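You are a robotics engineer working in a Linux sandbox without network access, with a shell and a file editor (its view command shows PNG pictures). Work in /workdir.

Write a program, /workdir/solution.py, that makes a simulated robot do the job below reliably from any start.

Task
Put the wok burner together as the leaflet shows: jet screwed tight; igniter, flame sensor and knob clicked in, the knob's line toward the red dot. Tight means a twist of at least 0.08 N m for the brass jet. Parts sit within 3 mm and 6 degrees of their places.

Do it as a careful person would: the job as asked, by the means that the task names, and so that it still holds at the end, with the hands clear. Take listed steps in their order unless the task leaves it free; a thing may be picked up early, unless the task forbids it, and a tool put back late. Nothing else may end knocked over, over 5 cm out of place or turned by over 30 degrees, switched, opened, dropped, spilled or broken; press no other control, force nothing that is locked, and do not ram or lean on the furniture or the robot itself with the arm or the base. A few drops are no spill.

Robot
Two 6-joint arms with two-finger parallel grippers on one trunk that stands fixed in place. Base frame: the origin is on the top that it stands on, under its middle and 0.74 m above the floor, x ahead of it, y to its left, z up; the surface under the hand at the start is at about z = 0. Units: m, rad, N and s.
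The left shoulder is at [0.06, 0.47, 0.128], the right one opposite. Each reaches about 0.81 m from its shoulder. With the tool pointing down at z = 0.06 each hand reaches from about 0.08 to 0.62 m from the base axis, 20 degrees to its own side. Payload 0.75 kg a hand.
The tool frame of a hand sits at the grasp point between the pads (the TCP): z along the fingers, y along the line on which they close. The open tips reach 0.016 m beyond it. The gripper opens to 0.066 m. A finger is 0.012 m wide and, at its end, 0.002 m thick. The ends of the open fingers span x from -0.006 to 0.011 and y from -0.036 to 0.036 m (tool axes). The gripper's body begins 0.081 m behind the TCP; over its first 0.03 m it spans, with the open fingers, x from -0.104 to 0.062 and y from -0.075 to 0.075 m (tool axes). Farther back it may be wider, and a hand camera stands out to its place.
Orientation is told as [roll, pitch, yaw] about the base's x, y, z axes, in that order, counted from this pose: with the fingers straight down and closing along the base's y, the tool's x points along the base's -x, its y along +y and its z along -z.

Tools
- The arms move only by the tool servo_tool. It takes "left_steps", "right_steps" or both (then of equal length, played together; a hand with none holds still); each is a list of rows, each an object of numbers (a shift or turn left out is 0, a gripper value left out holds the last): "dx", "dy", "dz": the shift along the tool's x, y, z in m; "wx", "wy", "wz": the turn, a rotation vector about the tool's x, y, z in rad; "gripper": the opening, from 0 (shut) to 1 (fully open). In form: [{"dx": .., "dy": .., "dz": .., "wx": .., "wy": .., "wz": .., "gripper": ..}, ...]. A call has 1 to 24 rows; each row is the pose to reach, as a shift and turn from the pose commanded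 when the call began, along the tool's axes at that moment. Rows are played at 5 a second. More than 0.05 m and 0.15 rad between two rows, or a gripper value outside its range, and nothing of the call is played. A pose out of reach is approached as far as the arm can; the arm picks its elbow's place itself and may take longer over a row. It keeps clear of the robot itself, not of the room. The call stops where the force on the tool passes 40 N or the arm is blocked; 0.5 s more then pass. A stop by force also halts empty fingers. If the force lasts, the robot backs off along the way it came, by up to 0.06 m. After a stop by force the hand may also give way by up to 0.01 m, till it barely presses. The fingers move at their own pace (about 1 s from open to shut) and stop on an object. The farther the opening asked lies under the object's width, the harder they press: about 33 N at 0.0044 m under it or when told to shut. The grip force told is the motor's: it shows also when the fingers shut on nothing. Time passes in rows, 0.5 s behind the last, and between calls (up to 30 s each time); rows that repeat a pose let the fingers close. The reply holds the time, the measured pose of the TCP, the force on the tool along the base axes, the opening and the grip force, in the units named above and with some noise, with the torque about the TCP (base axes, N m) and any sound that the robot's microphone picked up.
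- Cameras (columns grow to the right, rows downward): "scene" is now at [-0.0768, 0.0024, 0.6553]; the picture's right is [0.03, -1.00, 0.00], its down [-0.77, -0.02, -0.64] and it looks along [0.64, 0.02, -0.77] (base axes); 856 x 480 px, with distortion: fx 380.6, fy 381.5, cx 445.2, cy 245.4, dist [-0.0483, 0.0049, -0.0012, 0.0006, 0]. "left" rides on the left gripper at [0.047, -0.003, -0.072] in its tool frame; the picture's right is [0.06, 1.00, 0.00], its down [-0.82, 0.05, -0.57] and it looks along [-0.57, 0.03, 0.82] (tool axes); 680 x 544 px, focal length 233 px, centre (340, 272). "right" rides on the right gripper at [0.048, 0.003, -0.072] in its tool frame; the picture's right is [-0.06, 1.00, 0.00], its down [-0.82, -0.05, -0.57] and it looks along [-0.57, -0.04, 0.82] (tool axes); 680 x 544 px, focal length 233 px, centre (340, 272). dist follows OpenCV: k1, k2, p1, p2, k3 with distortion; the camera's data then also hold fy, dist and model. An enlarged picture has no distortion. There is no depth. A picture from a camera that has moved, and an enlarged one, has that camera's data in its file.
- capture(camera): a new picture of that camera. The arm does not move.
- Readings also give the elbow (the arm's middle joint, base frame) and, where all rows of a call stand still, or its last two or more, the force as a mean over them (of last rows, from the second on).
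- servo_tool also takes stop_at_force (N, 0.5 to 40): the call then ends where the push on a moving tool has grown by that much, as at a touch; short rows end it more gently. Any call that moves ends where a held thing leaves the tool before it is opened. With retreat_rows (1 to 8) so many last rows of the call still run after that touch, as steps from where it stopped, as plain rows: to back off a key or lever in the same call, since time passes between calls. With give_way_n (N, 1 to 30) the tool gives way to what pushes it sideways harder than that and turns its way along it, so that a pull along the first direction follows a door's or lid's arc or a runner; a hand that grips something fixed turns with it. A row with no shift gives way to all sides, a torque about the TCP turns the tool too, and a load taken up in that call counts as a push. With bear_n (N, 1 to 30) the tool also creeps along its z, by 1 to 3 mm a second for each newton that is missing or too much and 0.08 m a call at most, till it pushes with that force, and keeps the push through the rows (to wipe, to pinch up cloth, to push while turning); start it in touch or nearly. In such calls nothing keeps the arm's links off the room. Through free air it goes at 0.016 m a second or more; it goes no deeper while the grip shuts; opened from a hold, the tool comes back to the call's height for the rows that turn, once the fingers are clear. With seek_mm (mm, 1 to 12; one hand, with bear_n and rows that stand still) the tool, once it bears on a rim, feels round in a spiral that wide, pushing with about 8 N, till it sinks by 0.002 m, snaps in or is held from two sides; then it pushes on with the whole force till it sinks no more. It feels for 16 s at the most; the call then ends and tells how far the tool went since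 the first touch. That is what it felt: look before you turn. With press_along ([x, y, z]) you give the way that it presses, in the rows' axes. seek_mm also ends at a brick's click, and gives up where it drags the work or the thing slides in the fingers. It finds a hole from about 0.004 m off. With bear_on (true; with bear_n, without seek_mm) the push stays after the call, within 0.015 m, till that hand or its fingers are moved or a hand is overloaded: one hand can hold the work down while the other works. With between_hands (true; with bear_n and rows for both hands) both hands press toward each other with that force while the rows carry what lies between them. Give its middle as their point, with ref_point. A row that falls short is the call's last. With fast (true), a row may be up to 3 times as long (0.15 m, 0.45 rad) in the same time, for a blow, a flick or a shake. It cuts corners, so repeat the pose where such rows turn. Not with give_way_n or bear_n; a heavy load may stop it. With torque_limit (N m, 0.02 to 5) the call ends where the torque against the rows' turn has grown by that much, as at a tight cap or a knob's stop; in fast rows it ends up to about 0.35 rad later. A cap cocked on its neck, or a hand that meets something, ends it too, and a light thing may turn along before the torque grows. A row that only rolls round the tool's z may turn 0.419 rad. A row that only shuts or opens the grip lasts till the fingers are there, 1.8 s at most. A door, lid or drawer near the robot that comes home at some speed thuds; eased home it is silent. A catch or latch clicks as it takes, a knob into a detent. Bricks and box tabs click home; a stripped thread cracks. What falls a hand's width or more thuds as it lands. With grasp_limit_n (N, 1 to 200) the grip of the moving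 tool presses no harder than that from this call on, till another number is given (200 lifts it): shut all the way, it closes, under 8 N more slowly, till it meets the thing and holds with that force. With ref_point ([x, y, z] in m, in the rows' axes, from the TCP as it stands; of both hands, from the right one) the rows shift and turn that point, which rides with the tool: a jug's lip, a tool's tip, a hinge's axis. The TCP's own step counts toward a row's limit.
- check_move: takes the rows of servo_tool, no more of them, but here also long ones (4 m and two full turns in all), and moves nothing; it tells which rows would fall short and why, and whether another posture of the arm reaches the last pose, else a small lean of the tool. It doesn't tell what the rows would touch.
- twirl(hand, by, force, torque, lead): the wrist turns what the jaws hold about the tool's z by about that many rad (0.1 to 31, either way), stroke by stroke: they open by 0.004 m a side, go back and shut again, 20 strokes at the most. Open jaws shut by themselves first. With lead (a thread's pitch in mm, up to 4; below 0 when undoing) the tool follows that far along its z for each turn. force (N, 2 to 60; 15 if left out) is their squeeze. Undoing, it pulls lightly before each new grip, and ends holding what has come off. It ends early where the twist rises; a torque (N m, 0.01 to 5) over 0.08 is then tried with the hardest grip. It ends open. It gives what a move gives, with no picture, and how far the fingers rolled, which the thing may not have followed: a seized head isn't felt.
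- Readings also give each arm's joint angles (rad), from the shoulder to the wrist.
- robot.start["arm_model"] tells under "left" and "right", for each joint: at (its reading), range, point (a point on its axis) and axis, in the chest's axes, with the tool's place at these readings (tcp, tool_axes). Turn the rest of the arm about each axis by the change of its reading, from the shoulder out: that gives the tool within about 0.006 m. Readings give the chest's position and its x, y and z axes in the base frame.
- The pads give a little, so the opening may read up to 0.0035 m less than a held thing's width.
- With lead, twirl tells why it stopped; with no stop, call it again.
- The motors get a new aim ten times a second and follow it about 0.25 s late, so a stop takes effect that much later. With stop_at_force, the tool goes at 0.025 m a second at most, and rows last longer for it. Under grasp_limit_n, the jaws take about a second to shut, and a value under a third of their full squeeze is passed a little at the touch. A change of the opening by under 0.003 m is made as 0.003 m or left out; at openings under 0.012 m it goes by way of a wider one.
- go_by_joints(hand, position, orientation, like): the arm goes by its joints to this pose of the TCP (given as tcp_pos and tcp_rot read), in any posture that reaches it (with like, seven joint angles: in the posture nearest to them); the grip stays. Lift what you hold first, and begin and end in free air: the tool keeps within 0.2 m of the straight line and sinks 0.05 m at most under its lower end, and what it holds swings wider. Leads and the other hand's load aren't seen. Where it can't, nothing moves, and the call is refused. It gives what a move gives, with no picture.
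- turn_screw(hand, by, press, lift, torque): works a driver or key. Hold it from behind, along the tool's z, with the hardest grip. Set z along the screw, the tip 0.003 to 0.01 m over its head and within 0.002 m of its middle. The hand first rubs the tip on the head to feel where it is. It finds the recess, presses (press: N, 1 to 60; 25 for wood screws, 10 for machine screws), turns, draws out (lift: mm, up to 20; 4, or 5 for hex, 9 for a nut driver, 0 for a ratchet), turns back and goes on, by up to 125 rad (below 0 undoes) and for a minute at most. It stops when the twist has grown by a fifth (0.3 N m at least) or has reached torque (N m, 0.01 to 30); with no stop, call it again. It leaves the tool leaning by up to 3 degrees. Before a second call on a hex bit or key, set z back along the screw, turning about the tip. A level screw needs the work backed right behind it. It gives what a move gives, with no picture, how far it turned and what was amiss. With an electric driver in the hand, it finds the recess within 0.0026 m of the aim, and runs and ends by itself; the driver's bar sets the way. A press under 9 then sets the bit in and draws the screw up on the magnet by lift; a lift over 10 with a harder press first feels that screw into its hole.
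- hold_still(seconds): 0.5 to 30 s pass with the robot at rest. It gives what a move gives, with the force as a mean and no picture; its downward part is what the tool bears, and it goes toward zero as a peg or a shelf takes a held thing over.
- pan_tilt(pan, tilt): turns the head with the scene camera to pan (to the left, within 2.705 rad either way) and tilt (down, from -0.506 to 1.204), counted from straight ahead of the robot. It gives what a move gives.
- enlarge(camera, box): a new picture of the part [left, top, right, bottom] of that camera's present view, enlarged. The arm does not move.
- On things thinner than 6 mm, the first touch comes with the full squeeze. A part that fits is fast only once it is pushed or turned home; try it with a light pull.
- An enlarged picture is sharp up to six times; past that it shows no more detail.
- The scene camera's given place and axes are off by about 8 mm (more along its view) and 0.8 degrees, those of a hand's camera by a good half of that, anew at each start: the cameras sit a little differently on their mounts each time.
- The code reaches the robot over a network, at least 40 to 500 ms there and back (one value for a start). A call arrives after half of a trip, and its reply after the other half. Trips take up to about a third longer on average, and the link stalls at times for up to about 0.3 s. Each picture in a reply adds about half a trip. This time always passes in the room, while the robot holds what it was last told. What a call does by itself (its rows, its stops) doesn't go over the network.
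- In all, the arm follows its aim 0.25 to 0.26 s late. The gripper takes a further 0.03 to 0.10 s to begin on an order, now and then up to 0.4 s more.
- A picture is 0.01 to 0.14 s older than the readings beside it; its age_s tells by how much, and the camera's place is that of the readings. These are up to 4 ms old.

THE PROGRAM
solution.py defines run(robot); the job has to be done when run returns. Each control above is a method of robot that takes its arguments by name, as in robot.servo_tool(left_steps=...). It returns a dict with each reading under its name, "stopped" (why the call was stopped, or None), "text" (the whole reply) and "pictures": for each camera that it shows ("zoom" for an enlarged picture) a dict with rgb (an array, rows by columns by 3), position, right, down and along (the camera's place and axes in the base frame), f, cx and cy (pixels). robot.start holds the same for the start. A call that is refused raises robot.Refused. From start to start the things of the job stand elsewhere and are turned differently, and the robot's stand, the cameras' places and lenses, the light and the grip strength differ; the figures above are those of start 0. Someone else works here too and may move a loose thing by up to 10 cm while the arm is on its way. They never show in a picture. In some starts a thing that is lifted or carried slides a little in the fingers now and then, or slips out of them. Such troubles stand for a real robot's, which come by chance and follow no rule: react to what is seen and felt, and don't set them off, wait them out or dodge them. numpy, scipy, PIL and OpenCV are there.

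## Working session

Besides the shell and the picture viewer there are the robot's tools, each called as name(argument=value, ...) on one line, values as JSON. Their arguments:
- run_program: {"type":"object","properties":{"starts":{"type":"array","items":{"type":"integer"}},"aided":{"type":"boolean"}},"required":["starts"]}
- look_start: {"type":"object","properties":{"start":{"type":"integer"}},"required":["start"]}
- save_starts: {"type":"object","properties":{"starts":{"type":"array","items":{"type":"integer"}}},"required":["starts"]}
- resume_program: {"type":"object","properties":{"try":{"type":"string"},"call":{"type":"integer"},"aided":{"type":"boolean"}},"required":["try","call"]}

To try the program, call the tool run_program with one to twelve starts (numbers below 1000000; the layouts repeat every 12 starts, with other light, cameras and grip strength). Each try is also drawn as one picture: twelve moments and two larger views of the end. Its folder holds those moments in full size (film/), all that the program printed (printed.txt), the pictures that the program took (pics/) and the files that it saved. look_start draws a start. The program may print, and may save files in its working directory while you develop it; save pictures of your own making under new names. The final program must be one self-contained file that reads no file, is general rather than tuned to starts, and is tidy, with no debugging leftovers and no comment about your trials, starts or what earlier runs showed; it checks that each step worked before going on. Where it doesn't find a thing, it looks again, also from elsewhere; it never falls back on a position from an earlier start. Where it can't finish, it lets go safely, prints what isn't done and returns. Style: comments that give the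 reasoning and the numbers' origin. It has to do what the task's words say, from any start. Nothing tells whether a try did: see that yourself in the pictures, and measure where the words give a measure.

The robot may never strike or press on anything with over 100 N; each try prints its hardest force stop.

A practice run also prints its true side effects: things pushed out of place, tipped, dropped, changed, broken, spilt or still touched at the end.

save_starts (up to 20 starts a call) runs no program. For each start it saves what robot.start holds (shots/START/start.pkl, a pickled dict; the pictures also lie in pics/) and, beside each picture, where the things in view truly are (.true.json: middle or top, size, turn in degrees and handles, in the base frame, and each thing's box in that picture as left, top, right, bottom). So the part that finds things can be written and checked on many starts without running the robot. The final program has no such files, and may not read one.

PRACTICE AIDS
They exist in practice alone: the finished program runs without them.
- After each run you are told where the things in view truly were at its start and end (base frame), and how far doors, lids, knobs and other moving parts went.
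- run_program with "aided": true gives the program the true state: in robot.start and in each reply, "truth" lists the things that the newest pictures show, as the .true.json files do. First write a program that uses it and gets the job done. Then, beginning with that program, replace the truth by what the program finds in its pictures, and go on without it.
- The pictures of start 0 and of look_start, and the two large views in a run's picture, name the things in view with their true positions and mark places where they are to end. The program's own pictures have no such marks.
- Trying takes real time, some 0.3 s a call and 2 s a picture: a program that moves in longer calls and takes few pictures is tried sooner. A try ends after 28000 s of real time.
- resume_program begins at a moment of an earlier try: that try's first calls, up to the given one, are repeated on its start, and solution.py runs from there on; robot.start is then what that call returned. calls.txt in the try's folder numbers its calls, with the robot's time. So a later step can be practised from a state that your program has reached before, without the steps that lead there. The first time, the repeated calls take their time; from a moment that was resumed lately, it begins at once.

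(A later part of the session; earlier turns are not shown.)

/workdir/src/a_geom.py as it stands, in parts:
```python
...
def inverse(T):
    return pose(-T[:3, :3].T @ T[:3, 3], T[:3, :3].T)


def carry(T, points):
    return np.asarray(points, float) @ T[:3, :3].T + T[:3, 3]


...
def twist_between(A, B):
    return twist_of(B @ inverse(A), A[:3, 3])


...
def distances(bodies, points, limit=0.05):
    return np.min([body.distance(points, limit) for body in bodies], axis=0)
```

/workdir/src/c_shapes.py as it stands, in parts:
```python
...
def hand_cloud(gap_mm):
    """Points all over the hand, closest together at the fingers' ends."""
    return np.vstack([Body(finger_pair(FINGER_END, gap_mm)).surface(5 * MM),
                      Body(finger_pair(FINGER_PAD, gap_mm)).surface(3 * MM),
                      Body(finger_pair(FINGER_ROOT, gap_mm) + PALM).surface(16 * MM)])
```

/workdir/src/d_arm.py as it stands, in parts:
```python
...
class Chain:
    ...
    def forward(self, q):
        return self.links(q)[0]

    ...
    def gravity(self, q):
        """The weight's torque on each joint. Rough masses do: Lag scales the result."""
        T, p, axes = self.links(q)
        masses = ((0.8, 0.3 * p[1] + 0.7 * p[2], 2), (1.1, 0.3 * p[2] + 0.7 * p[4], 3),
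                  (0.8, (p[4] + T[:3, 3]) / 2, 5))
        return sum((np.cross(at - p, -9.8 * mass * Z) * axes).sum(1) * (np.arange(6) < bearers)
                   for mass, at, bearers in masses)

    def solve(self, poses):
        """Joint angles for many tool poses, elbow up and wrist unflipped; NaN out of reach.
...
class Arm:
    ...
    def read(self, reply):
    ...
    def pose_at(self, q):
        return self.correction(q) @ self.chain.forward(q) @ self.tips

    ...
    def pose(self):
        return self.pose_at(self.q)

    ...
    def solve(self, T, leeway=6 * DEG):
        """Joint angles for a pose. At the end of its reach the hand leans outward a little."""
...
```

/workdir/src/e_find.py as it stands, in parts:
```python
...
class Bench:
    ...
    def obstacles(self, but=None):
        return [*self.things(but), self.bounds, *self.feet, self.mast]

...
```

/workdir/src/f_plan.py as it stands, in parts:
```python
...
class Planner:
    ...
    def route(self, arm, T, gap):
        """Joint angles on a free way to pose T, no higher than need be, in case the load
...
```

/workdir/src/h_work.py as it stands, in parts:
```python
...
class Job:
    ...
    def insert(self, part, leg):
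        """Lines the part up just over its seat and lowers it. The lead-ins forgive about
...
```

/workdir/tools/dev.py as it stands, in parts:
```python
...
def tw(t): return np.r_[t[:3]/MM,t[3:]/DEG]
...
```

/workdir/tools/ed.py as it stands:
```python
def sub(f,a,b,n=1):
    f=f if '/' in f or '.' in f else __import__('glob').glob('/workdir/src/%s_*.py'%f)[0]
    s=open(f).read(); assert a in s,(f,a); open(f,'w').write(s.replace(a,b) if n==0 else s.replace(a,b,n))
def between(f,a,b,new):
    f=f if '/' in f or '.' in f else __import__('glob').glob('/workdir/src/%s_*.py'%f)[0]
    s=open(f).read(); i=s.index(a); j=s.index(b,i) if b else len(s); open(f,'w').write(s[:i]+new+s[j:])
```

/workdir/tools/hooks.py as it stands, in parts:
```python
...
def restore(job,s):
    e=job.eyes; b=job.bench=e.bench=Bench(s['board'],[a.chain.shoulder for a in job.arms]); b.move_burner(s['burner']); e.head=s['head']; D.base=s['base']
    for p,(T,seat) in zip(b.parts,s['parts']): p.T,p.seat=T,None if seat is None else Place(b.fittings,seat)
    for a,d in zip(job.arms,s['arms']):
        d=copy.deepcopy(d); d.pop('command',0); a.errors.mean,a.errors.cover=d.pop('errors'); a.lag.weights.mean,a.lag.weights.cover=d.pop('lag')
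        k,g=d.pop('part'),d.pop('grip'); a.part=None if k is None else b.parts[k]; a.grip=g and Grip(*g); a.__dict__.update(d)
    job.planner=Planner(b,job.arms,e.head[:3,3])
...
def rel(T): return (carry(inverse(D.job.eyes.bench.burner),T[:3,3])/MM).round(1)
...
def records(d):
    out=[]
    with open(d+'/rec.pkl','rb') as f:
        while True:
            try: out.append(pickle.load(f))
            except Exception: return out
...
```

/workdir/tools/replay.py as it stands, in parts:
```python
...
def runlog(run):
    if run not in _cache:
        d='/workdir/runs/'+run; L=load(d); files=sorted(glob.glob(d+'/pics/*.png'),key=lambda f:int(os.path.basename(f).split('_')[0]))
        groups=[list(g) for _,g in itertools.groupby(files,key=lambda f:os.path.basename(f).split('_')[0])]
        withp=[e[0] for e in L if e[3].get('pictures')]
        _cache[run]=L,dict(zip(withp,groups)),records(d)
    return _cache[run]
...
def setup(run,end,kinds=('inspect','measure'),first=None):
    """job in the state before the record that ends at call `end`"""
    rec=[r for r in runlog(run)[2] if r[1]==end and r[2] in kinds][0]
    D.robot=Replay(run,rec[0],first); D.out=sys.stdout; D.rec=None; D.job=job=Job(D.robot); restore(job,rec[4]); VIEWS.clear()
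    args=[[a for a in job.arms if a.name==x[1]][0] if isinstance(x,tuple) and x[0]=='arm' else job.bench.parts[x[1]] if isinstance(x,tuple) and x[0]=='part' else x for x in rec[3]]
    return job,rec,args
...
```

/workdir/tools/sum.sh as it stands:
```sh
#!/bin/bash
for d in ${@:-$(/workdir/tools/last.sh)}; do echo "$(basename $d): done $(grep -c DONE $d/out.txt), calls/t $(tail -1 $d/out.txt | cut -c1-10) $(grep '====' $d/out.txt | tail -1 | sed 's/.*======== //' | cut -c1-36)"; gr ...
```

View /tmp/a.png

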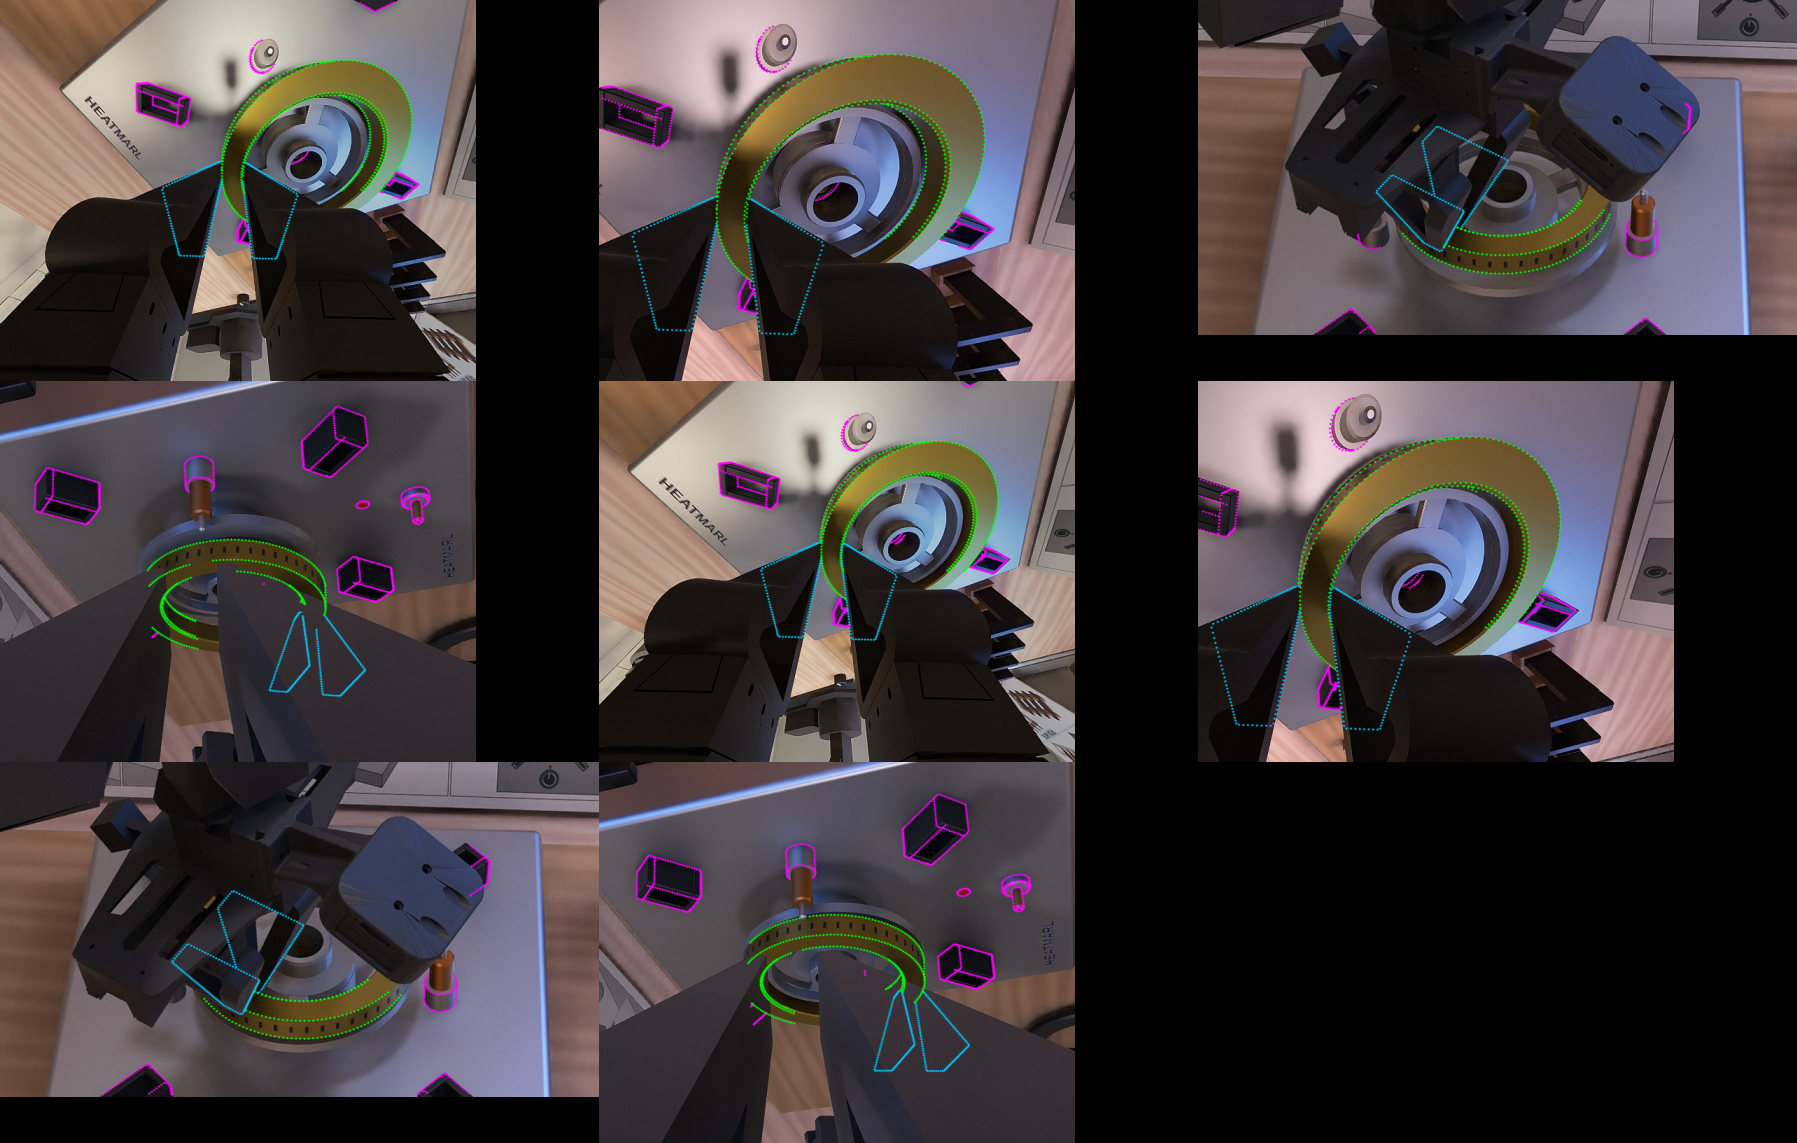

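```bash
cd /workdir && cat > tools/l.sh <<'E'
#!/bin/bash
# l.sh RUN from to : compact log
awk -v a=${2:-0} -v b=${3:-99999} '$1>=a && $1<=b' /workdir/runs/$1/out.txt | grep -v "seen_at\|find_hand\|track_burner\|side_views\| put  \|take " | sed 's/([0-9.]*s)//; s/  */ /g; s/\[ /[/g; s/ \]/]/g; s/pan support/PS/; s/<run_path>.//; s/\( [01]\.[0-9]*\/[0-9]*\)*\( [01]\.[0-9]*\/[0-9]*\)/\2/' | cut -c1-${W:-170}
E
chmod +x tools/l.sh; for s in runs/024_start13{2,5,6,9}; do grep "measure.*cover ring.*inhand" $s/out.txt | sed 's/ [01]\.[0-9]*\/[0-9]*//g; s/measure .* inhand//' | cut -c1-45 | tr '\n' '|'; echo; done; grep -n "disc DONE" runs/024_start13*/out.txt | cut -c1-70; tools/l.sh 024_start136 640 1038 | grep -v " move \|approach"
```

```text
 482   580  [-1.8  0.5  0.9 -0.  -0.2 -0.1] (| 498   594  [-1.9  0.5  1.1 -0.1 -0.2 -0.1] (|
 477   530  [-0.2  0.2 -1.1 -0.1 -0.   0. ] (| 497   546  [-0.2  0.2 -1.  -0.1  0.1  0. ] (| 509   554  [-0.2  0.2 -0.9 -0.1  0.1  0. ] (|
 440   522  [-1.8  1.1  2.5 -2.3 -0.3  0.1] (| 456   536  [-1.8  1.3  2.6 -2.3 -0.5  0.1] (|
 462   532  [-1.5  0.6  0.2 -0.4 -0.  -0.1] (| 478   545  [-1.6  0.6  0.3 -0.5 -0.  -0.1] (|
runs/024_start132/out.txt:482: 620   742 install ======== centre disc 
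runs/024_start135/out.txt:464: 601   636 install ======== centre disc 
runs/024_start136/out.txt:422: 555   636 install ======== centre disc 
runs/024_start139/out.txt:423: 572   638 install ======== centre disc 
 643 734 measure right PS at [-76. 75.6 -0.6] tilt 0.5 yaw 135.1 ERR [0.6 0.2 -0.8] tilt 1/0 0.67/283 
 643 734 install ======== PS DONE wall 1275 0.67/283 
 650 741 survey 0.73/302 
 650 741 leg PS n2 tot 5.1 room [12. 12.] | R th45 [lean45 c1.3] [lean45 c0.8] 
 651 748 travel right miss [1. -0.5 -1.8 -0. 0.4 -0.3] 
 652 748 inspect right PS at [111.3 -312.8 -45.5] tilt 0.7 yaw -0.4 ERR [-0.9 -1.7 -1.] tilt 1/0 0.81/107 
 655 750 inspect right PS at [111.1 -311.9 -45.] tilt 0.5 yaw -0.5 ERR [-1.1 -1.2 -0.6] tilt 0/0 0.72/112 
 658 754 jaws F[-2.0, -3.1, -0.3] gap 9.6 
 659 756 feel right miss [-0.6 -1.4 -3. 0. 0.3 -0.3] F[0.7, -1.1, -8.3] gap 9.6 
 660 759 travel right miss [-1.1 -0.5 -9.7 -1. 1. -0.] 
 664 759 measure right PS at [70.7 73.8 22.5] tilt 1.4 yaw 45.4 ERR [0.8 -0.5 -1.3] tilt 1/1 inhand [0.9 0.2 -0.4 -0. 0.1 -0.] 0.62/298 
 684 777 measure right PS at [73.6 74.8 18.1] tilt 0.8 yaw 45.4 ERR [-0.5 -0.1 -2.] tilt 1/0 inhand [1.7 0.3 -1. -0.1 0.5 0.] 0.62/295 
 704 794 measure right PS at [73.9 75. 20.1] tilt 0.4 yaw 45.5 ERR [-0.3 -1.1 -1.] tilt 0/0 inhand [1.5 0.1 -1.4 0. 0.3 -0.] 0.57/294 
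 724 812 measure right PS at [73.3 75.2 17.6] tilt 0.7 yaw 45.8 ERR [0.3 -0.8 -1.4] tilt 1/0 inhand [1.3 -0. -1.6 0. 0.2 -0.1] 0.60/293 
 725 816 feel right miss [2.8 1.7 2.1 -0.1 0.2 0.5] F[3.6, 5.9, 10.9] gap 9.6 
 726 817 jaws F[-3.1, -2.4, -2.8] gap 21.8 
 732 819 measure right PS at [73.6 75.2 -1.] tilt 1.3 yaw 45.6 ERR [0.5 -0.5 -0.9] tilt 1/2 0.70/251 
 732 819 install ======== PS DONE wall 1398 0.70/251 
 739 824 survey 0.76/325 
 739 824 leg PS n18 tot 5.4 room [12. 12.] | R th-38 [lean-38 c0.9] [lean-38 c1.5] 
 741 833 travel right miss [-0.2 0.6 1. 0. 0. -0.1] 
 742 833 inspect right PS at [107.7 -250.3 -46.7] tilt 1.7 yaw 0.1 ERR [-1.5 -0.6 -2.1] tilt 2/0 0.75/143 
 745 836 inspect right PS at [107.7 -248.9 -46.9] tilt 0.8 yaw -0.1 ERR [-1.7 -0.7 -2.4] tilt 1/0 0.79/145 
 748 839 jaws F[2.0, 1.1, 0.6] gap 23.4 
 749 841 feel right miss [-0.4 0.2 -2. -0.1 0.2 -0.3] F[-0.8, 1.2, -9.2] gap 23.4 
 751 853 travel right miss [2.7 0.3 -9. -1.2 2.5 1.2] 
 755 853 measure right PS at [66.2 -73.4 26.7] tilt 3.7 yaw -44.7 ERR [-2.5 -0.1 1.7] tilt 4/5 inhand [2.5 -0.3 -2.2 -0. -1.4 1.] 0.55/218 
 775 870 measure right PS at [67.2 -69.3 16.8] tilt 3.2 yaw -43.9 ERR [-2.4 0.3 -1.2] tilt 3/4 inhand [0.4 -0.3 -0.9 -0.3 -3. 1.5] 0.49/363 
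 795 888 measure right PS at [68.1 -71.8 15.9] tilt 2.8 yaw -42.5 ERR [-2.9 -0.2 -2.5] tilt 3/3 inhand [-0.3 -0. -1.1 -0.3 -3.5 0.4] 0.47/229 
 815 906 measure right PS at [67.7 -70.2 15.4] tilt 2.8 yaw -43.4 ERR [-2.5 0.2 -2.7] tilt 3/3 inhand [-0.6 -0.1 -1.4 -0.3 -4. 0.4] 0.48/229 
 816 910 feel right miss [6.9 7.1 18. 0.9 0.3 1.7] F[-0.5, 0.6, 18.3] gap 23.4 
 817 912 feel right miss [5. 3.3 -6.9 -1.3 2.1 1.4] F[-1.3, -0.6, -7.2] gap 23.4 
 821 912 measure right PS at [64.5 -73.6 20.4] tilt 9.7 yaw -44.7 ERR [-3.6 1.3 -0.4] tilt 10/11 inhand [-2.6 -0.9 -8. 0.7 -10.6 2.8] 0.40/241 
 841 930 measure right PS at [70.7 -70.5 22.4] tilt 3.4 yaw -42.5 ERR [-4.6 -0.3 4.2] tilt 3/5 inhand [-1. -0.8 -12.3 -0.6 -11.8 0.8] 0.36/252 
 861 948 measure right PS at [72.1 -66.5 22.3] tilt 1.4 yaw -41.9 ERR [-4.1 0. 3.8] tilt 1/3 inhand [0.2 0.2 -11.7 -0.8 -11.7 -0.2] 0.39/256 
 881 966 measure right PS at [71.1 -67.4 22.2] tilt 1.5 yaw -42.8 ERR [-3.7 -0.8 4.] tilt 2/3 inhand [0.2 0.4 -11.3 -1.1 -11.7 -0.2] 0.40/259 
 882 970 feel right miss [7.9 7.7 25.2 0.7 -0.7 2.3] F[-2.3, 0.1, 26.6] gap 23.4 
 883 972 feel right miss [5.8 6.6 -2.8 -1. 1.3 2.1] F[-4.4, -4.3, 3.8] gap 23.4 
 887 972 measure right PS at [68.9 -70. 24.6] tilt 3.9 yaw -43.6 ERR [-4.5 -0.2 5.6] tilt 4/7 inhand [0.2 0.5 -15.9 -2.7 -13.8 -0.3] 0.41/263 
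 907 990 measure right PS at [69.5 -69.4 21.7] tilt 8.4 yaw -40.8 ERR [-2.4 -0.6 2.5] tilt 8/10 inhand [-3.7 0.7 -16.8 -0.7 -21. -1.] 0.49/284 
 910 995 travel right miss [7.6 1.1 -17.4 -2.5 3.2 0.8] 
 914 995 measure right PS at [70.4 -75.9 14.1] tilt 7.9 yaw -43.8 ERR [-3.5 0.2 1.9] tilt 8/7 inhand [-6.1 -0.2 -18.6 0.4 -24.5 -0.2] 0.49/286 
 917 1001 travel right miss [9.7 2.7 -12.8 -2.1 2.2 1.5] 
 921 1001 measure right PS at [75.8 -70.9 14.9] tilt 1.7 yaw -44.7 ERR [-2.7 -0.2 -3.6] tilt 2/1 inhand [-9.5 -0.4 -14.8 -0.5 -23.2 0.9] 0.52/290 
 941 1020 measure right PS at [72.4 -63.6 15.] tilt 0.4 yaw -42.1 ERR [-2.8 0.4 -3.5] tilt 0/0 inhand [-7.8 -0.5 -13.8 -0.2 -21.5 1.] 0.51/298 
 961 1040 measure right PS at [73.1 -66. 14.9] tilt 1.4 yaw -42.1 ERR [-2.7 0.1 -3.3] tilt 1/1 inhand [-6.7 -0.7 -13.8 0.3 -20.6 1.] 0.46/298 
 981 1059 measure right PS at [73.7 -65.5 14.8] tilt 0.3 yaw -42.0 ERR [-2.6 0.1 -3.5] tilt 0/0 inhand [-4.9 -1. -13.1 0.8 -18.6 0.9] 0.46/293 
 982 1063 feel right miss [10.5 9.3 17.6 0.3 -0. 2.3] F[-10.2, -10.4, 23.4] gap 23.4 
 983 1065 feel right miss [6.7 7.6 -7.5 -1.6 1.8 2.1] F[0.5, -1.5, -7.7] gap 23.4 
 987 1065 measure right PS at [69.1 -69.8 18.3] tilt 7.0 yaw -43.1 ERR [-3.3 -0.2 -2.5] tilt 7/6 inhand [-6.3 -0.9 -16.9 0.5 -23.2 1.1] 0.48/282 
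 991 1080 travel right miss [-5.2 -3.3 -18.1 -0.5 2.5 -0.] 
1004 1096 feel right miss [0.7 -1.2 1.4 -0. -0.1 -0.1] F[1.4, -0.4, 4.1] gap 23.4 
1005 1097 jaws F[-4.9, -0.5, -3.0] gap 35.5 
1007 1100 leg PS n32 tot 8.0 room [12. 12.] | R th52 [lean29 c1.3] [lean52 c3.6] 
1009 1107 travel right miss [0.1 2. 1.7 0.1 -0.2 -0.2] 
1010 1107 inspect right PS at [101.8 -260.5 -34.4] tilt 22.4 yaw -1.6 ERR [-4.7 7. 27.4] tilt 22/90 0.38/141 
1013 1110 inspect PS none 0.32/115 !!the pan support is not where it was seen
1013 1110 RECOVER Trouble: the PS is not where it was seen
1014 1112 jaws F[-3.6, -0.2, -3.0] gap 40.6 
1023 1117 find_burner [0.38 0.01 0.06] 0.58/1813 
1027 1117 survey PS? ERR [12.8 4.8 -29.5] tilt 95/0 0.29/150 
1028 1127 travel left miss [-4.9 1.9 0.9 0.1 -0. 0.2] 
1029 1127 inspect left PS at [29.4 13. 8.2] tilt 90.7 yaw -69.9 ERR [0.3 -9.6 -31.6] tilt 91/0 0.34/121 
1029 1127 leg PS !!no hand can bring the pan support to its place
1029 1127 RECOVER Trouble: no hand can bring the PS to its place
1030 1130 jaws F[7.4, -3.4, -0.6] gap 65.9 
1032 1132 leg PS !!no hand can bring the pan support to its place
1032 1132 RECOVER Trouble: no hand can bring the PS to its place
1033 1133 jaws F[1.0, -0.9, -1.2] gap 65.9 
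1035 1135 leg PS !!no hand can bring the pan support to its place
1035 1135 RECOVER Trouble: no hand can bring the PS to its place
1036 1136 jaws F[-3.2, 1.5, -3.9] gap 65.9 
1038 1138 leg PS !!no hand can bring the pan support to its place
1038 1138 RECOVER Trouble: no hand can bring the PS to its place
1038 1138 install ======== PS FAILED wall 2190 0.34/121 
1038 1138 END 
```

```bash
cd /workdir && awk '$1>=660 && $1<=816' runs/024_start136/out.txt | grep "approach\|track_b\|seen_at\|side_v" | sed 's/([0-9.]*s)//; s/  */ /g; s/ left .*//' | cut -c1-110; python3 tools/replay.py 024_start136 732 795 >/dev/null
```

```text
 663 759 track_burner [-1.1 2.2 0. 0. 0. 0.1] 0.61/1295 
 663 759 seen_at right [-0.5 1. -2. 0.1 -0. 0.2]
 664 759 side_views 1 0.65/1209 
 680 777 approach right miss [ 1.8 0.2 -1.9 -0.2 0.3 0.2] F[2.1, 5.3, -0.7] gap 9.6 
 683 777 track_burner [-1. 2.2 0. 0. 0. 0.1] 0.53/1177 
 683 777 seen_at right [ 0.3 0.8 -1.3 -0.1 0.1 0.2]
 684 777 side_views 1 0.54/1032 
 700 794 approach right miss [ 1.9 0.5 -0.4 -0.2 0.6 0.3] F[3.9, 5.8, -0.3] gap 9.6 
 703 794 track_burner [-1. 2.2 0. 0. 0. 0.1] 0.44/1037 
 703 794 seen_at right [ 0.1 0.6 -1.1 -0.1 -0. 0.1]
 704 794 side_views 1 0.54/1032 
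 720 812 approach right miss [ 1.5 0.6 -3.1 -0.4 0.7 0.6] F[7.9, 11.9, 0.7] gap 9.6 
 723 812 track_burner [-1. 2.2 0. 0. 0. 0.1] 0.43/1061 
 723 812 seen_at right [ 0.6 0.4 -0.6 -0.1 -0. 0.1]
 724 812 side_views 1 0.55/1030 
 731 819 track_burner [-1. 2.2 0. 0. 0. 0.1] 0.39/1155 
 731 819 seen_at right [-0.1 -0.3 0.2 0.4 -0. 0.2]
 732 819 side_views 1 0.55/1014 
 739 824 track_burner [-1.2 2.1 0. 0. 0. -0. ] 0.47/2104 
 754 853 track_burner [-1.2 2.1 0. 0. 0. -0. ] 0.34/1279 
 754 853 seen_at right [-3.4 -0. -0.2 0.4 -0.8 -0.9]
 755 853 side_views 0 0.44/1194 
 771 870 approach right miss [ 3.2 4.7 -0.7 -0.4 1.8 1.5] F[3.4, 6.7, 11.4] gap 23.4 
 774 870 track_burner [-1.2 2.1 0. 0. 0. -0. ] 0.33/1239 
 774 870 seen_at right [-0.9 0.4 -1.3 0.5 -0.1 -0.3]
 775 870 side_views 1 0.46/1197 
 791 888 approach right miss [ 3.8 3.2 -3.9 -1.1 2.1 1.6] F[2.4, 3.9, 8.0] gap 23.4 
 794 888 track_burner [-1.2 2.1 0. 0. 0. -0. ] 0.33/1252 
 794 888 seen_at right [-0.2 -0.1 -1.2 0.5 0. -0.1]
 795 888 side_views 0 0.45/1198 
 811 906 approach right miss [ 3.5 4.4 -4.7 -0.8 2. 1.3] F[-1.2, 0.7, 4.1] gap 23.4 
 814 906 track_burner [-1.2 2.1 0. 0. 0. -0. ] 0.33/1246 
 814 906 seen_at right [-0.5 0.1 -1.2 0.4 0.1 -0.1]
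 815 906 side_views 0 0.43/1198 
```

View /tmp/a.png

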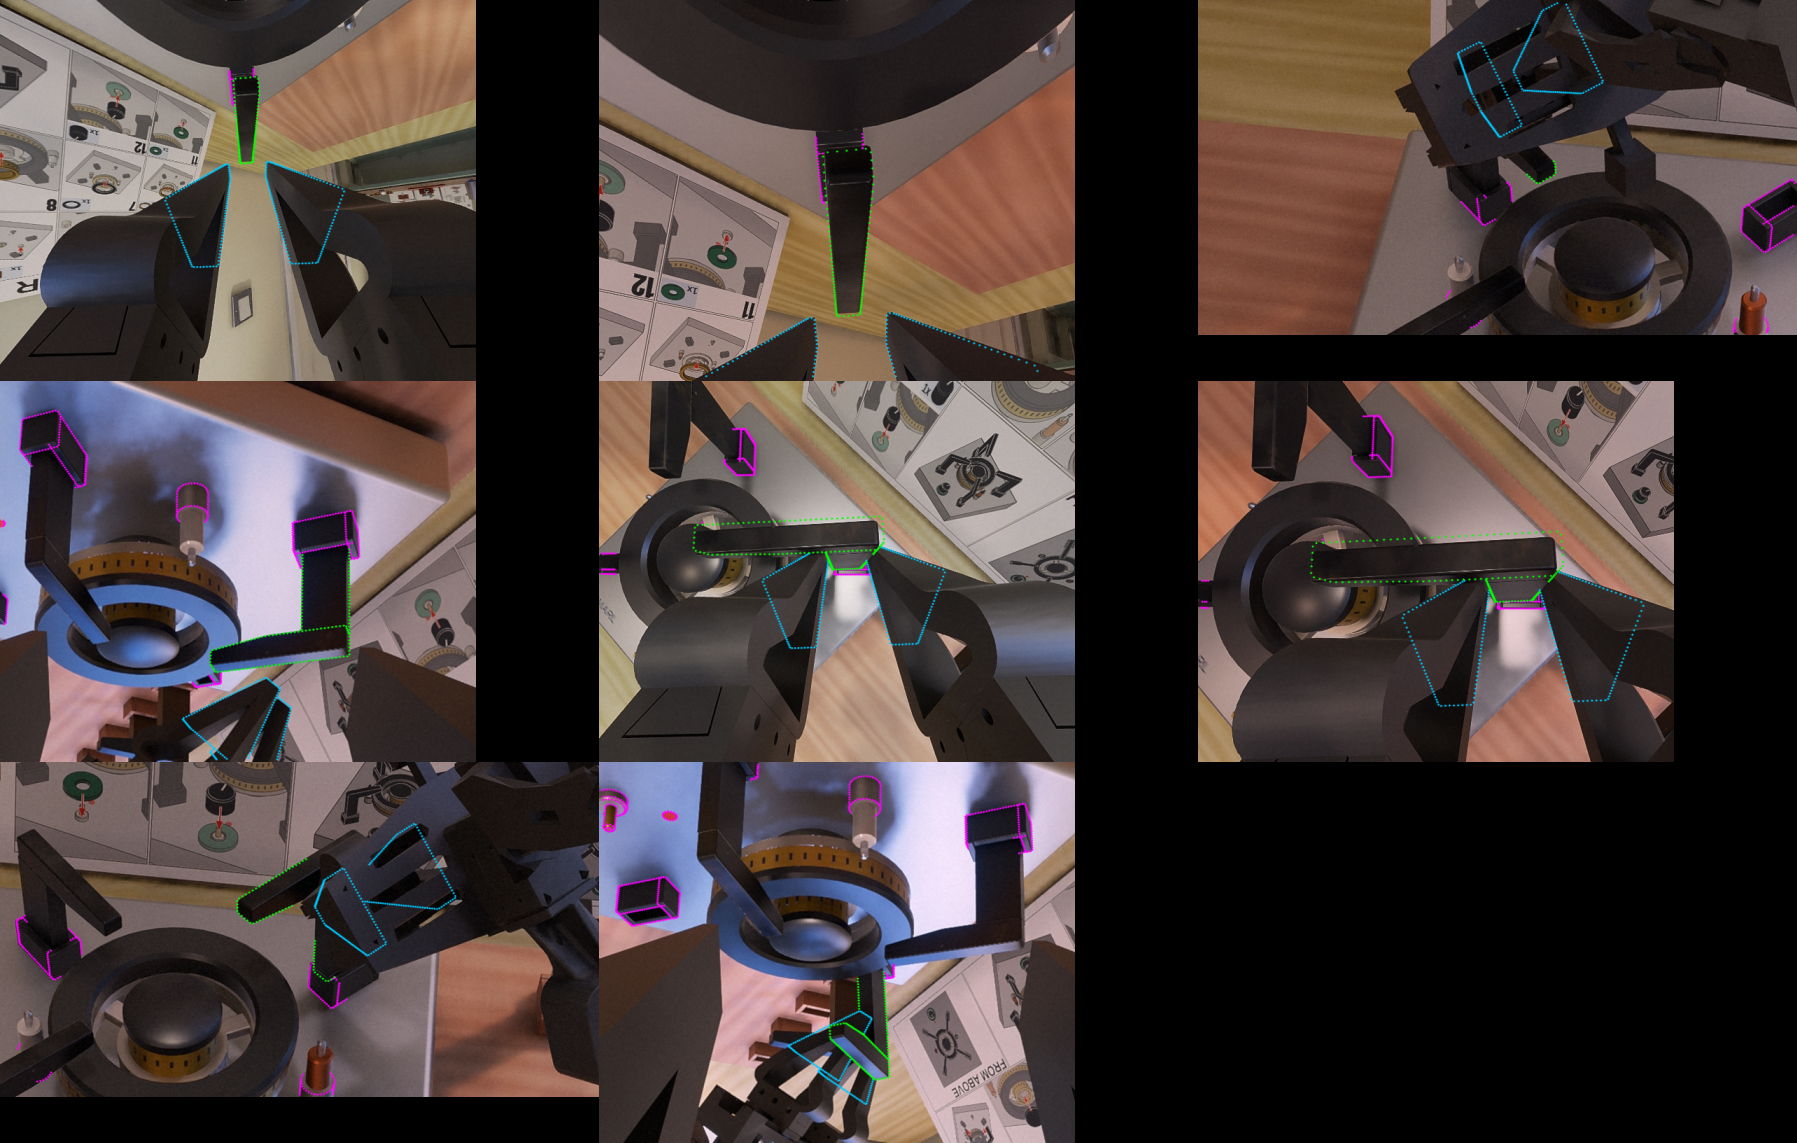

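```bash
cd /workdir && cat > /tmp/j.py <<'E'
__name__='x'; exec(open('/workdir/tools/replay.py').read())
run,a,b=sys.argv[1],int(sys.argv[2]),int(sys.argv[3])
job,rec,args=setup(run,a); restore(job,rec[5]); arm=args[0]; L=runlog(run)[0]
np.set_printoptions(precision=1,suppress=True,linewidth=200)
print((arm.lag.weights.mean.reshape(6,4)*1000).round(1).tolist()); print(arm.chain.low,arm.chain.high,arm.q.round(2).tolist(),arm.chain.gravity(arm.q))
for n,name,kw,r in L[a+1:b+1]:
    if name=='go_by_joints': aim=np.array(kw['like'])[JOINTS]
    if name=='hold_still':
        arm.read(r); print(n,'aim-q',(aim-arm.q)*1000,'q',arm.q*1000,rel(arm.pose),r[arm.name+'_ft_force'])
E
python3 /tmp/j.py 024_start136 755 771; python3 /tmp/j.py 024_start136 664 680
```

```text
[[-0.1, 0.0, 1.8, 0.0], [0.7, -2.8, 7.0, 1.2], [2.6, -1.8, 5.4, 0.4], [-0.3, -13.9, 1.0, 1.9], [-1.8, -6.5, 2.5, 1.5], [-0.9, 0.0, 2.0, 0.0]]
[-3.1 -1.8  0.  -3.1 -1.8 -3.1] [3.1 1.2 3.1 3.1 2.2 3.1] [0.79, 0.37, 1.53, -0.03, 0.69, -2.91] [0.  8.7 4.8 0.  0.4 0. ]
757 aim-q [ -1.6  -6.1   2.3   6.8 -10.5  -5.6] q [  793.6   372.3  1553.5   -26.1   641.2 -2941. ] [ 71.1 -68.1  60.6] [0.3, 0.7, 4.4]
759 aim-q [-5.3  0.3  6.  -1.4 -9.5  2.3] q [  791.5   372.   1558.6   -23.9   624.7 -2939. ] [ 72.5 -67.3  60.8] [0.7, 2.3, 7.7]
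761 aim-q [ -0.6 -24.7 -12.6   6.7  -2.4  -9. ] q [  791.1   372.5  1553.9   -24.    639.4 -2937. ] [ 72.2 -68.7  60.5] [-0.5, -0.6, -2.4]
763 aim-q [-5.9 -0.7  5.5 -3.3 -2.7 -2.4] q [  789.    371.9  1561.    -24.    618.6 -2936. ] [ 73.8 -67.9  60.7] [2.3, 3.1, 11.0]
765 aim-q [  2.2 -24.8 -12.8   3.6  -2.9  -5. ] q [  791.5   372.4  1554.    -20.9   639.5 -2941. ] [ 71.7 -68.3  60.5] [-5.6, -6.8, -5.5]
767 aim-q [-7.  -1.5  7.5  0.6 -0.4 -7.7] q [  789.6   372.3  1560.9   -27.9   618.5 -2929. ] [ 74.  -67.9  60.5] [3.0, 4.8, 9.1]
769 aim-q [  3.6 -24.6 -13.9  -0.3  -0.8   1.3] q [  791.   372.  1555.   -17.   637. -2948.] [ 71.6 -68.1  60.6] [-4.7, -6.2, -5.9]
771 aim-q [-7.   0.6  6.3 -7.7  4.1  3.2] q [  789.7   370.   1564.3   -20.9   616.2 -2943. ] [ 72.9 -67.8  60.7] [3.4, 6.7, 11.4]
[[-0.4, 0.0, 2.3, 0.0], [0.6, -2.8, 6.8, 1.3], [1.2, -1.7, 5.6, 0.4], [2.3, -13.6, 3.0, 1.9], [-0.4, -7.2, 2.6, 2.2], [0.2, 0.0, 1.2, 0.0]]
[-3.1 -1.8  0.  -3.1 -1.8 -3.1] [3.1 1.2 3.1 3.1 2.2 3.1] [0.97, 0.8, 0.79, -0.24, 0.9, 0.48] [ 0.  11.3  5.1  0.1  0.5  0. ]
666 aim-q [  0.1 -57.8  -3.3  -6.6  -6.5   2.9] q [ 969.8  794.3  796.4 -244.   874.3  482. ] [73.  77.9 85.1] [13.5, 22.3, 0.7]
668 aim-q [ -0.7 -30.6  -3.6  -6.9  -7.6   1.8] q [ 964.1  794.1  810.5 -249.7  859.4  490. ] [76.6 75.9 81.3] [2.0, 3.1, -1.3]
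670 aim-q [  0.7 -57.4 -21.5   3.7   4.3  -4.4] q [ 971.5  794.   799.1 -247.7  871.1  487. ] [72.3 78.4 84.7] [1.3, -1.5, -9.3]
672 aim-q [ -2.6 -30.5 -11.2  -1.2  -1.5  -0.9] q [ 967.6  794.   817.2 -256.9  853.2  492. ] [75.2 76.7 79.6] [-4.9, -8.2, -4.5]
674 aim-q [  0.9 -57.6  -8.3  -1.   -8.1  -3.9] q [ 970.1  794.3  784.2 -243.   883.   485. ] [73.2 78.4 89.3] [6.7, 8.0, -3.8]
676 aim-q [ -2.9 -30.6  -2.   -7.5  -7.2   4.3] q [ 966.9  794.2  806.4 -250.   859.3  487. ] [75.3 77.5 83.1] [4.1, 5.8, 0.1]
678 aim-q [  2.6 -57.6 -22.   -0.9   5.   -2.5] q [ 968.5  794.3  799.3 -246.1  869.2  482. ] [74.  77.7 84.7] [0.0, 0.0, -8.5]
680 aim-q [ -1.9 -30.4  -7.6  -3.4  -1.8  -0.5] q [ 964.9  794.   812.7 -255.   854.7  492. ] [76.8 76.3 81.3] [2.1, 5.3, -0.7]
```

```bash
cd /workdir && cat > /tmp/j2.py <<'E'
__name__='x'; exec(open('/workdir/tools/replay.py').read())
for a in (755,664):
    job,rec,args=setup('024_start136',a); restore(job,rec[5]); arm=args[0]
    T=arm.pose; q=arm.solve(T); print((q-arm.q)*1000,tw(twist_between(T,arm.pose_at(q))))
    c=arm.chain; print((c.solve(c.forward(arm.q)[None])[0]-arm.q)*1000)
np.set_printoptions(precision=4)
print(c.points,c.axes,c.tcp,c.zero)
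E
python3 /tmp/j2.py
```

```text
[ 0.26 -0.2   0.54 -1.43 -0.34  1.38] [-0.03 -0.07 -0.05 -0.02 -0.03 -0.02]
[ 0.28 -0.2   0.5  -1.31 -0.29  1.26]
[ 0.    0.16 -0.38 -0.84  0.2   0.5 ] [ 0.13 -0.05  0.08 -0.01 -0.03 -0.02]
[-0.01  0.16 -0.38 -0.81  0.22  0.46]
[[ 0.0601 -0.47    0.08  ]
 [ 0.0601 -0.47    0.128 ]
 [ 0.1478 -0.3588  0.3991]
 [ 0.2708 -0.2028  0.4225]
 [ 0.3323 -0.1249  0.4341]
 [ 0.3303 -0.1267  0.2344]] [[ 0.      0.      1.    ]
 [-0.7852  0.6193  0.    ]
 [-0.7852  0.6193  0.    ]
 [ 0.6151  0.7798  0.1167]
 [-0.7853  0.6191  0.0025]
 [-0.0096 -0.0092 -0.9999]] [[-1.      0.0002 -0.0096  0.3303]
 [ 0.0003  1.     -0.0092 -0.1267]
 [ 0.0096 -0.0092 -0.9999  0.2344]
 [ 0.      0.      0.      1.    ]] [0.903  0.2855 1.1683 0.0024 1.7015 0.9027]
```

```bash
cd /workdir && cat > /tmp/j2.py <<'E'
__name__='x'; exec(open('/workdir/tools/replay.py').read())
for s in (132,135,136,139):
    print(s,[(r[1],float('%.1g'%abs(np.linalg.det(r[5]['burner'])-1))) for r in records('/workdir/runs/024_start%d'%s) if r[2]=='measure' and 1e-4<abs(np.linalg.det(r[5]['burner'])-1)][:9:2])
E
python3 /tmp/j2.py; python3 - <<'E'
import sys; sys.path.insert(0,'/workdir/tools')
from ed import *
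sub('a',"    return pose(-T[:3, :3].T @ T[:3, 3], T[:3, :3].T)","    return np.linalg.inv(T)")
E
tools/l.sh 024_start132 505 625 | grep -v " move " | head -42
```

```text
132 [(571, 0.0001), (600, 0.001), (620, 0.005), (654, 0.04), (672, 0.04)]
135 [(554, 0.0001), (585, 0.0008), (601, 0.003), (642, 0.03), (674, 0.05)]
136 [(555, 0.0002), (592, 0.002), (635, 0.002), (664, 0.01), (704, 0.03)]
139 [(548, 0.0004), (572, 0.002), (610, 0.01), (645, 0.02), (663, 0.02)]
 506 600 measure left cover ring at [0.3 -0.2 38.7] tilt 0.2 yaw -29.8 ERR [0. -0.6 -0.4] tilt 0/0 0.67/1962 
 506 600 install ======== cover ring DONE wall 993 0.67/1962 
 513 605 survey 0.77/281 
 513 605 leg crown n641 tot 6.9 room [12. 4.] | R th38 [lean38 c1.3] [lean38 c2.6] 
 514 621 travel right miss [-0. -1.3 -0.6 -0.3 0.1 -0.1] 
 515 621 inspect right crown at [43. -232.7 -44.9] tilt 0.2 yaw 3.4 ERR [3.1 -0.5 0.1] tilt 0/0 0.87/389 
 518 623 inspect right crown at [43.2 -232.7 -45.] tilt 0.2 yaw 3.4 ERR [3.3 -0.5 -0.] tilt 0/0 0.90/349 
 521 627 jaws F[-0.8, 0.7, -0.3] gap 41.1 
 522 629 feel right miss [-0.5 0.1 -1.4 -0.1 0.2 0.2] F[-0.1, -0.9, -8.5] gap 41.1 
 522 629 travel right miss [38.3 -237.9 -78.4 -0.4 -0.2 -101.6] !!the right hand has no free way to [0.36 0.06 0.1]
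 525 639 travel right miss [0.2 -0.5 -0.9 -0.4 0.1 0.1] 
 529 639 measure right crown at [0.1 -0.4 56.6] tilt 0.4 yaw 105.2 ERR [-0.2 2.3 0.6] tilt 0/55 inhand [0.3 -0. -0.2 -0.1 0.1 -0.2] 0.19/949 !!the crown is not to be seen
 532 644 travel right miss [0.3 -1.2 -2.1 -0.3 -0.3 0.2] 
 536 644 measure right crown at [0.6 -0.9 55.3] tilt 0.5 yaw 105.3 ERR [-0.6 1.7 1.3] tilt 0/55 inhand [0.3 -0. -0.2 -0.1 0.1 -0.2] 0.18/946 !!the crown is not to be seen
 538 648 travel right miss [-38.4 236.7 99.1 -0.6 0.5 102.3] !!the right hand has no free way to [0.4 -0.18 0.02]
 538 648 RECOVER Trouble: the right hand has no free way to [0.4 -0.18 0.02]
 539 652 feel right miss [-0.4 4.3 14.3 1.6 -0.6 -0.2] F[5.2, 6.8, 15.8] gap 40.6 
 540 654 jaws F[-3.2, -3.9, -2.6] gap 45.6 
 542 656 leg crown n9 tot 3.1 room [12. 12.] | L th7 [lean8 c0.0] [lean8 c0.1] 
 544 663 travel left miss [0.4 0.3 2.4 -0. -0.3 -0.1] 
 545 663 inspect left crown at [2.4 -7.8 57.4] tilt 60.6 yaw -16.0 ERR [-0.2 -0.8 -0.2] tilt 61/61 0.87/413 
 545 663 leg crown n110 tot 4.4 room [12. 7.] | L th23 [lean-39 c0.7] [lean23 c0.8] 
 546 672 travel left miss [0.1 -0.2 3.2 -0.4 -0.2 0.4] 
 547 672 inspect left crown at [1.9 -8.4 55.] tilt 60.3 yaw 136.4 ERR [-0.7 -1.4 -2.6] tilt 60/61 0.86/404 
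 550 675 inspect left crown at [1.8 -7.7 55.9] tilt 60.3 yaw 136.3 ERR [-0.7 -0.7 -1.7] tilt 60/61 0.85/418 
 553 680 jaws F[-2.2, 3.6, 0.7] gap 40.8 
 554 681 feel left miss [-0.4 0. -4. 0.2 0.1 -0.2] F[-1.3, -0.1, -8.1] gap 40.8 
 555 686 travel left miss [0.2 -0.3 -0.4 0. -0.1 0.1] 
 559 686 measure left crown at [0.2 0.5 58.] tilt 0.6 yaw -14.8 ERR [-0.1 -0.8 -1.] tilt 1/1 inhand [1.1 -0.1 0.2 0.2 -0. -0.1] 0.79/668 
 567 696 approach left miss [0.1 -0.1 0.6 -0.2 0.1 0.1] F[4.1, -7.4, 2.6] gap 40.8 
 571 696 measure left crown at [0.6 -0.1 46.4] tilt 0.3 yaw -14.9 ERR [0.2 -0.5 -0.6] tilt 0/0 inhand [1. -0.1 0.3 0.1 -0.3 -0.1] 0.83/666 
 572 700 feel left miss [0.5 -0.6 2.8 -0.4 -0.2 0.2] F[1.3, -2.0, 5.1] gap 40.8 
 573 701 jaws F[-0.6, 0.5, -1.9] gap 48.8 
 579 703 measure left crown at [0.6 -0.5 31.7] tilt 0.2 yaw -14.8 ERR [-0.8 -0.9 -0.3] tilt 0/0 0.81/860 
 579 703 install ======== crown DONE wall 1162 0.81/860 
 586 708 survey 0.75/280 
 586 708 leg centre disc n108 tot 4.3 room [12. 12.] | R th30 [lean30 c0.8] [lean30 c0.6] 
 587 714 travel right miss [0.4 -0.8 0.5 -0.2 -0.1 -0.] 
 588 714 inspect right centre disc at [-47.1 -285.6 -44.9] tilt 0.9 yaw 95.8 ERR [3.2 -0.9 -0.1] tilt 1/0 0.57/361 
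 591 717 inspect right centre disc at [-47.1 -286. -44.6] tilt 1.2 yaw 95.8 ERR [3.1 -1.2 0.1] tilt 1/0 0.58/362 
 594 721 jaws F[-2.8, -1.2, 0.0] gap 44.6 
 595 722 feel right miss [0.5 -0.2 -1.2 -0.2 0.1 -0.1] F[-0.8, -0.9, -8.8] gap 44.6 
```

```bash
cd /workdir && cat > /tmp/r.py <<'E'
__name__='x'; exec(open('/workdir/tools/replay.py').read())
run='024_start132'; L=runlog(run)[0]
job,rec,args=setup(run,529); arm=args[0]; q1=arm.q.copy(); T=arm.pose
for n in (522,524):
    arm.read(L[n][3]); print(n,arm.q,q1)
    try: path=job.planner.route(arm,T,arm.gap)
    except Trouble as e: print(e); continue
    b=job.bench
    for q in path:
        H=arm.pose_at(q); P=H@inverse(arm.grip.G)
        print(q,rel(P),[round(distances([b.tops,*b.obstacles(arm.part)],pts).min()/MM) for pts in (carry(P,arm.part.skin),carry(H,hand_cloud(42)))])
print([ (n,nm,len(kw.get('right_steps',[])),r['text'][-150:] if 'heard' in r['text'] else '') for n,nm,kw,r in L[522:526]])
E
python3 /tmp/r.py
```

```text
522 [ 0.94  0.22  2.07 -0.95  0.66  1.63] [ 0.89  0.59  1.16  0.56  1.04 -1.11]
the right hand has no free way to [0.36 0.06 0.1 ]
524 [ 0.94  0.17  2.05 -0.88  0.71  1.54] [ 0.89  0.59  1.16  0.56  1.04 -1.11]
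[ 0.94  0.15  2.01 -0.85  0.75  1.49] [  46.2 -232.2   18.6] [-3, -3]
[ 0.94  0.1   1.93 -0.78  0.85  1.38] [  52.  -229.8   60.6] [28, 32]
[ 0.94  0.04  1.84 -0.7   0.96  1.27] [  52.  -230.   103.1] [50, 50]
[ 0.94 -0.01  1.75 -0.63  1.07  1.15] [  46.2 -232.4  145.3] [50, 50]
[ 0.94  0.    1.67 -0.55  1.13  1.01] [  41.4 -223.5  161.5] [50, 50]
[ 0.93  0.05  1.59 -0.46  1.15  0.84] [  39.5 -205.5  160.7] [50, 50]
[ 0.93  0.1   1.51 -0.38  1.18  0.69] [  37.2 -187.4  160.3] [50, 50]
[ 0.92  0.15  1.43 -0.3   1.21  0.54] [  34.6 -169.6  160.3] [50, 50]
[ 0.92  0.19  1.36 -0.22  1.23  0.39] [  31.8 -152.1  160.8] [50, 50]
[ 0.92  0.24  1.29 -0.14  1.25  0.25] [  28.8 -134.9  161.7] [50, 50]
[ 0.91  0.28  1.22 -0.07  1.28  0.11] [  25.6 -118.1  163.1] [50, 50]
[ 0.91  0.32  1.16  0.    1.29 -0.02] [  22.4 -101.8  161.5] [50, 50]
[ 0.91  0.36  1.11  0.08  1.3  -0.16] [ 19.2 -85.8 160. ] [50, 50]
[ 0.9   0.4   1.06  0.15  1.3  -0.29] [ 16.  -70.2 159.1] [50, 50]
[ 0.9   0.44  1.    0.22  1.31 -0.42] [ 12.8 -55.  158.7] [50, 50]
[ 0.89  0.48  0.95  0.29  1.32 -0.54] [  9.6 -40.2 158.8] [50, 50]
[ 0.89  0.52  0.9   0.35  1.33 -0.67] [  6.5 -26.  159.4] [50, 50]
[ 0.89  0.56  0.85  0.42  1.34 -0.8 ] [  3.3 -12.3 160.6] [50, 50]
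[ 0.89  0.59  0.82  0.48  1.34 -0.92] [  0.5   0.2 158.2] [50, 50]
[ 0.89  0.59  0.96  0.52  1.21 -1.  ] [  1.6   4.  116. ] [50, 50]
[ 0.89  0.59  1.1   0.54  1.09 -1.08] [ 1.   2.  73.5] [28, 31]
[ 0.89  0.59  1.16  0.56  1.04 -1.11] [ 0.3 -0.5 56.6] [15, 19]
[(522, 'servo_tool', 5, ''), (523, 'go_by_joints', 0, ''), (524, 'hold_still', 0, ''), (525, 'servo_tool', 20, '')]
```

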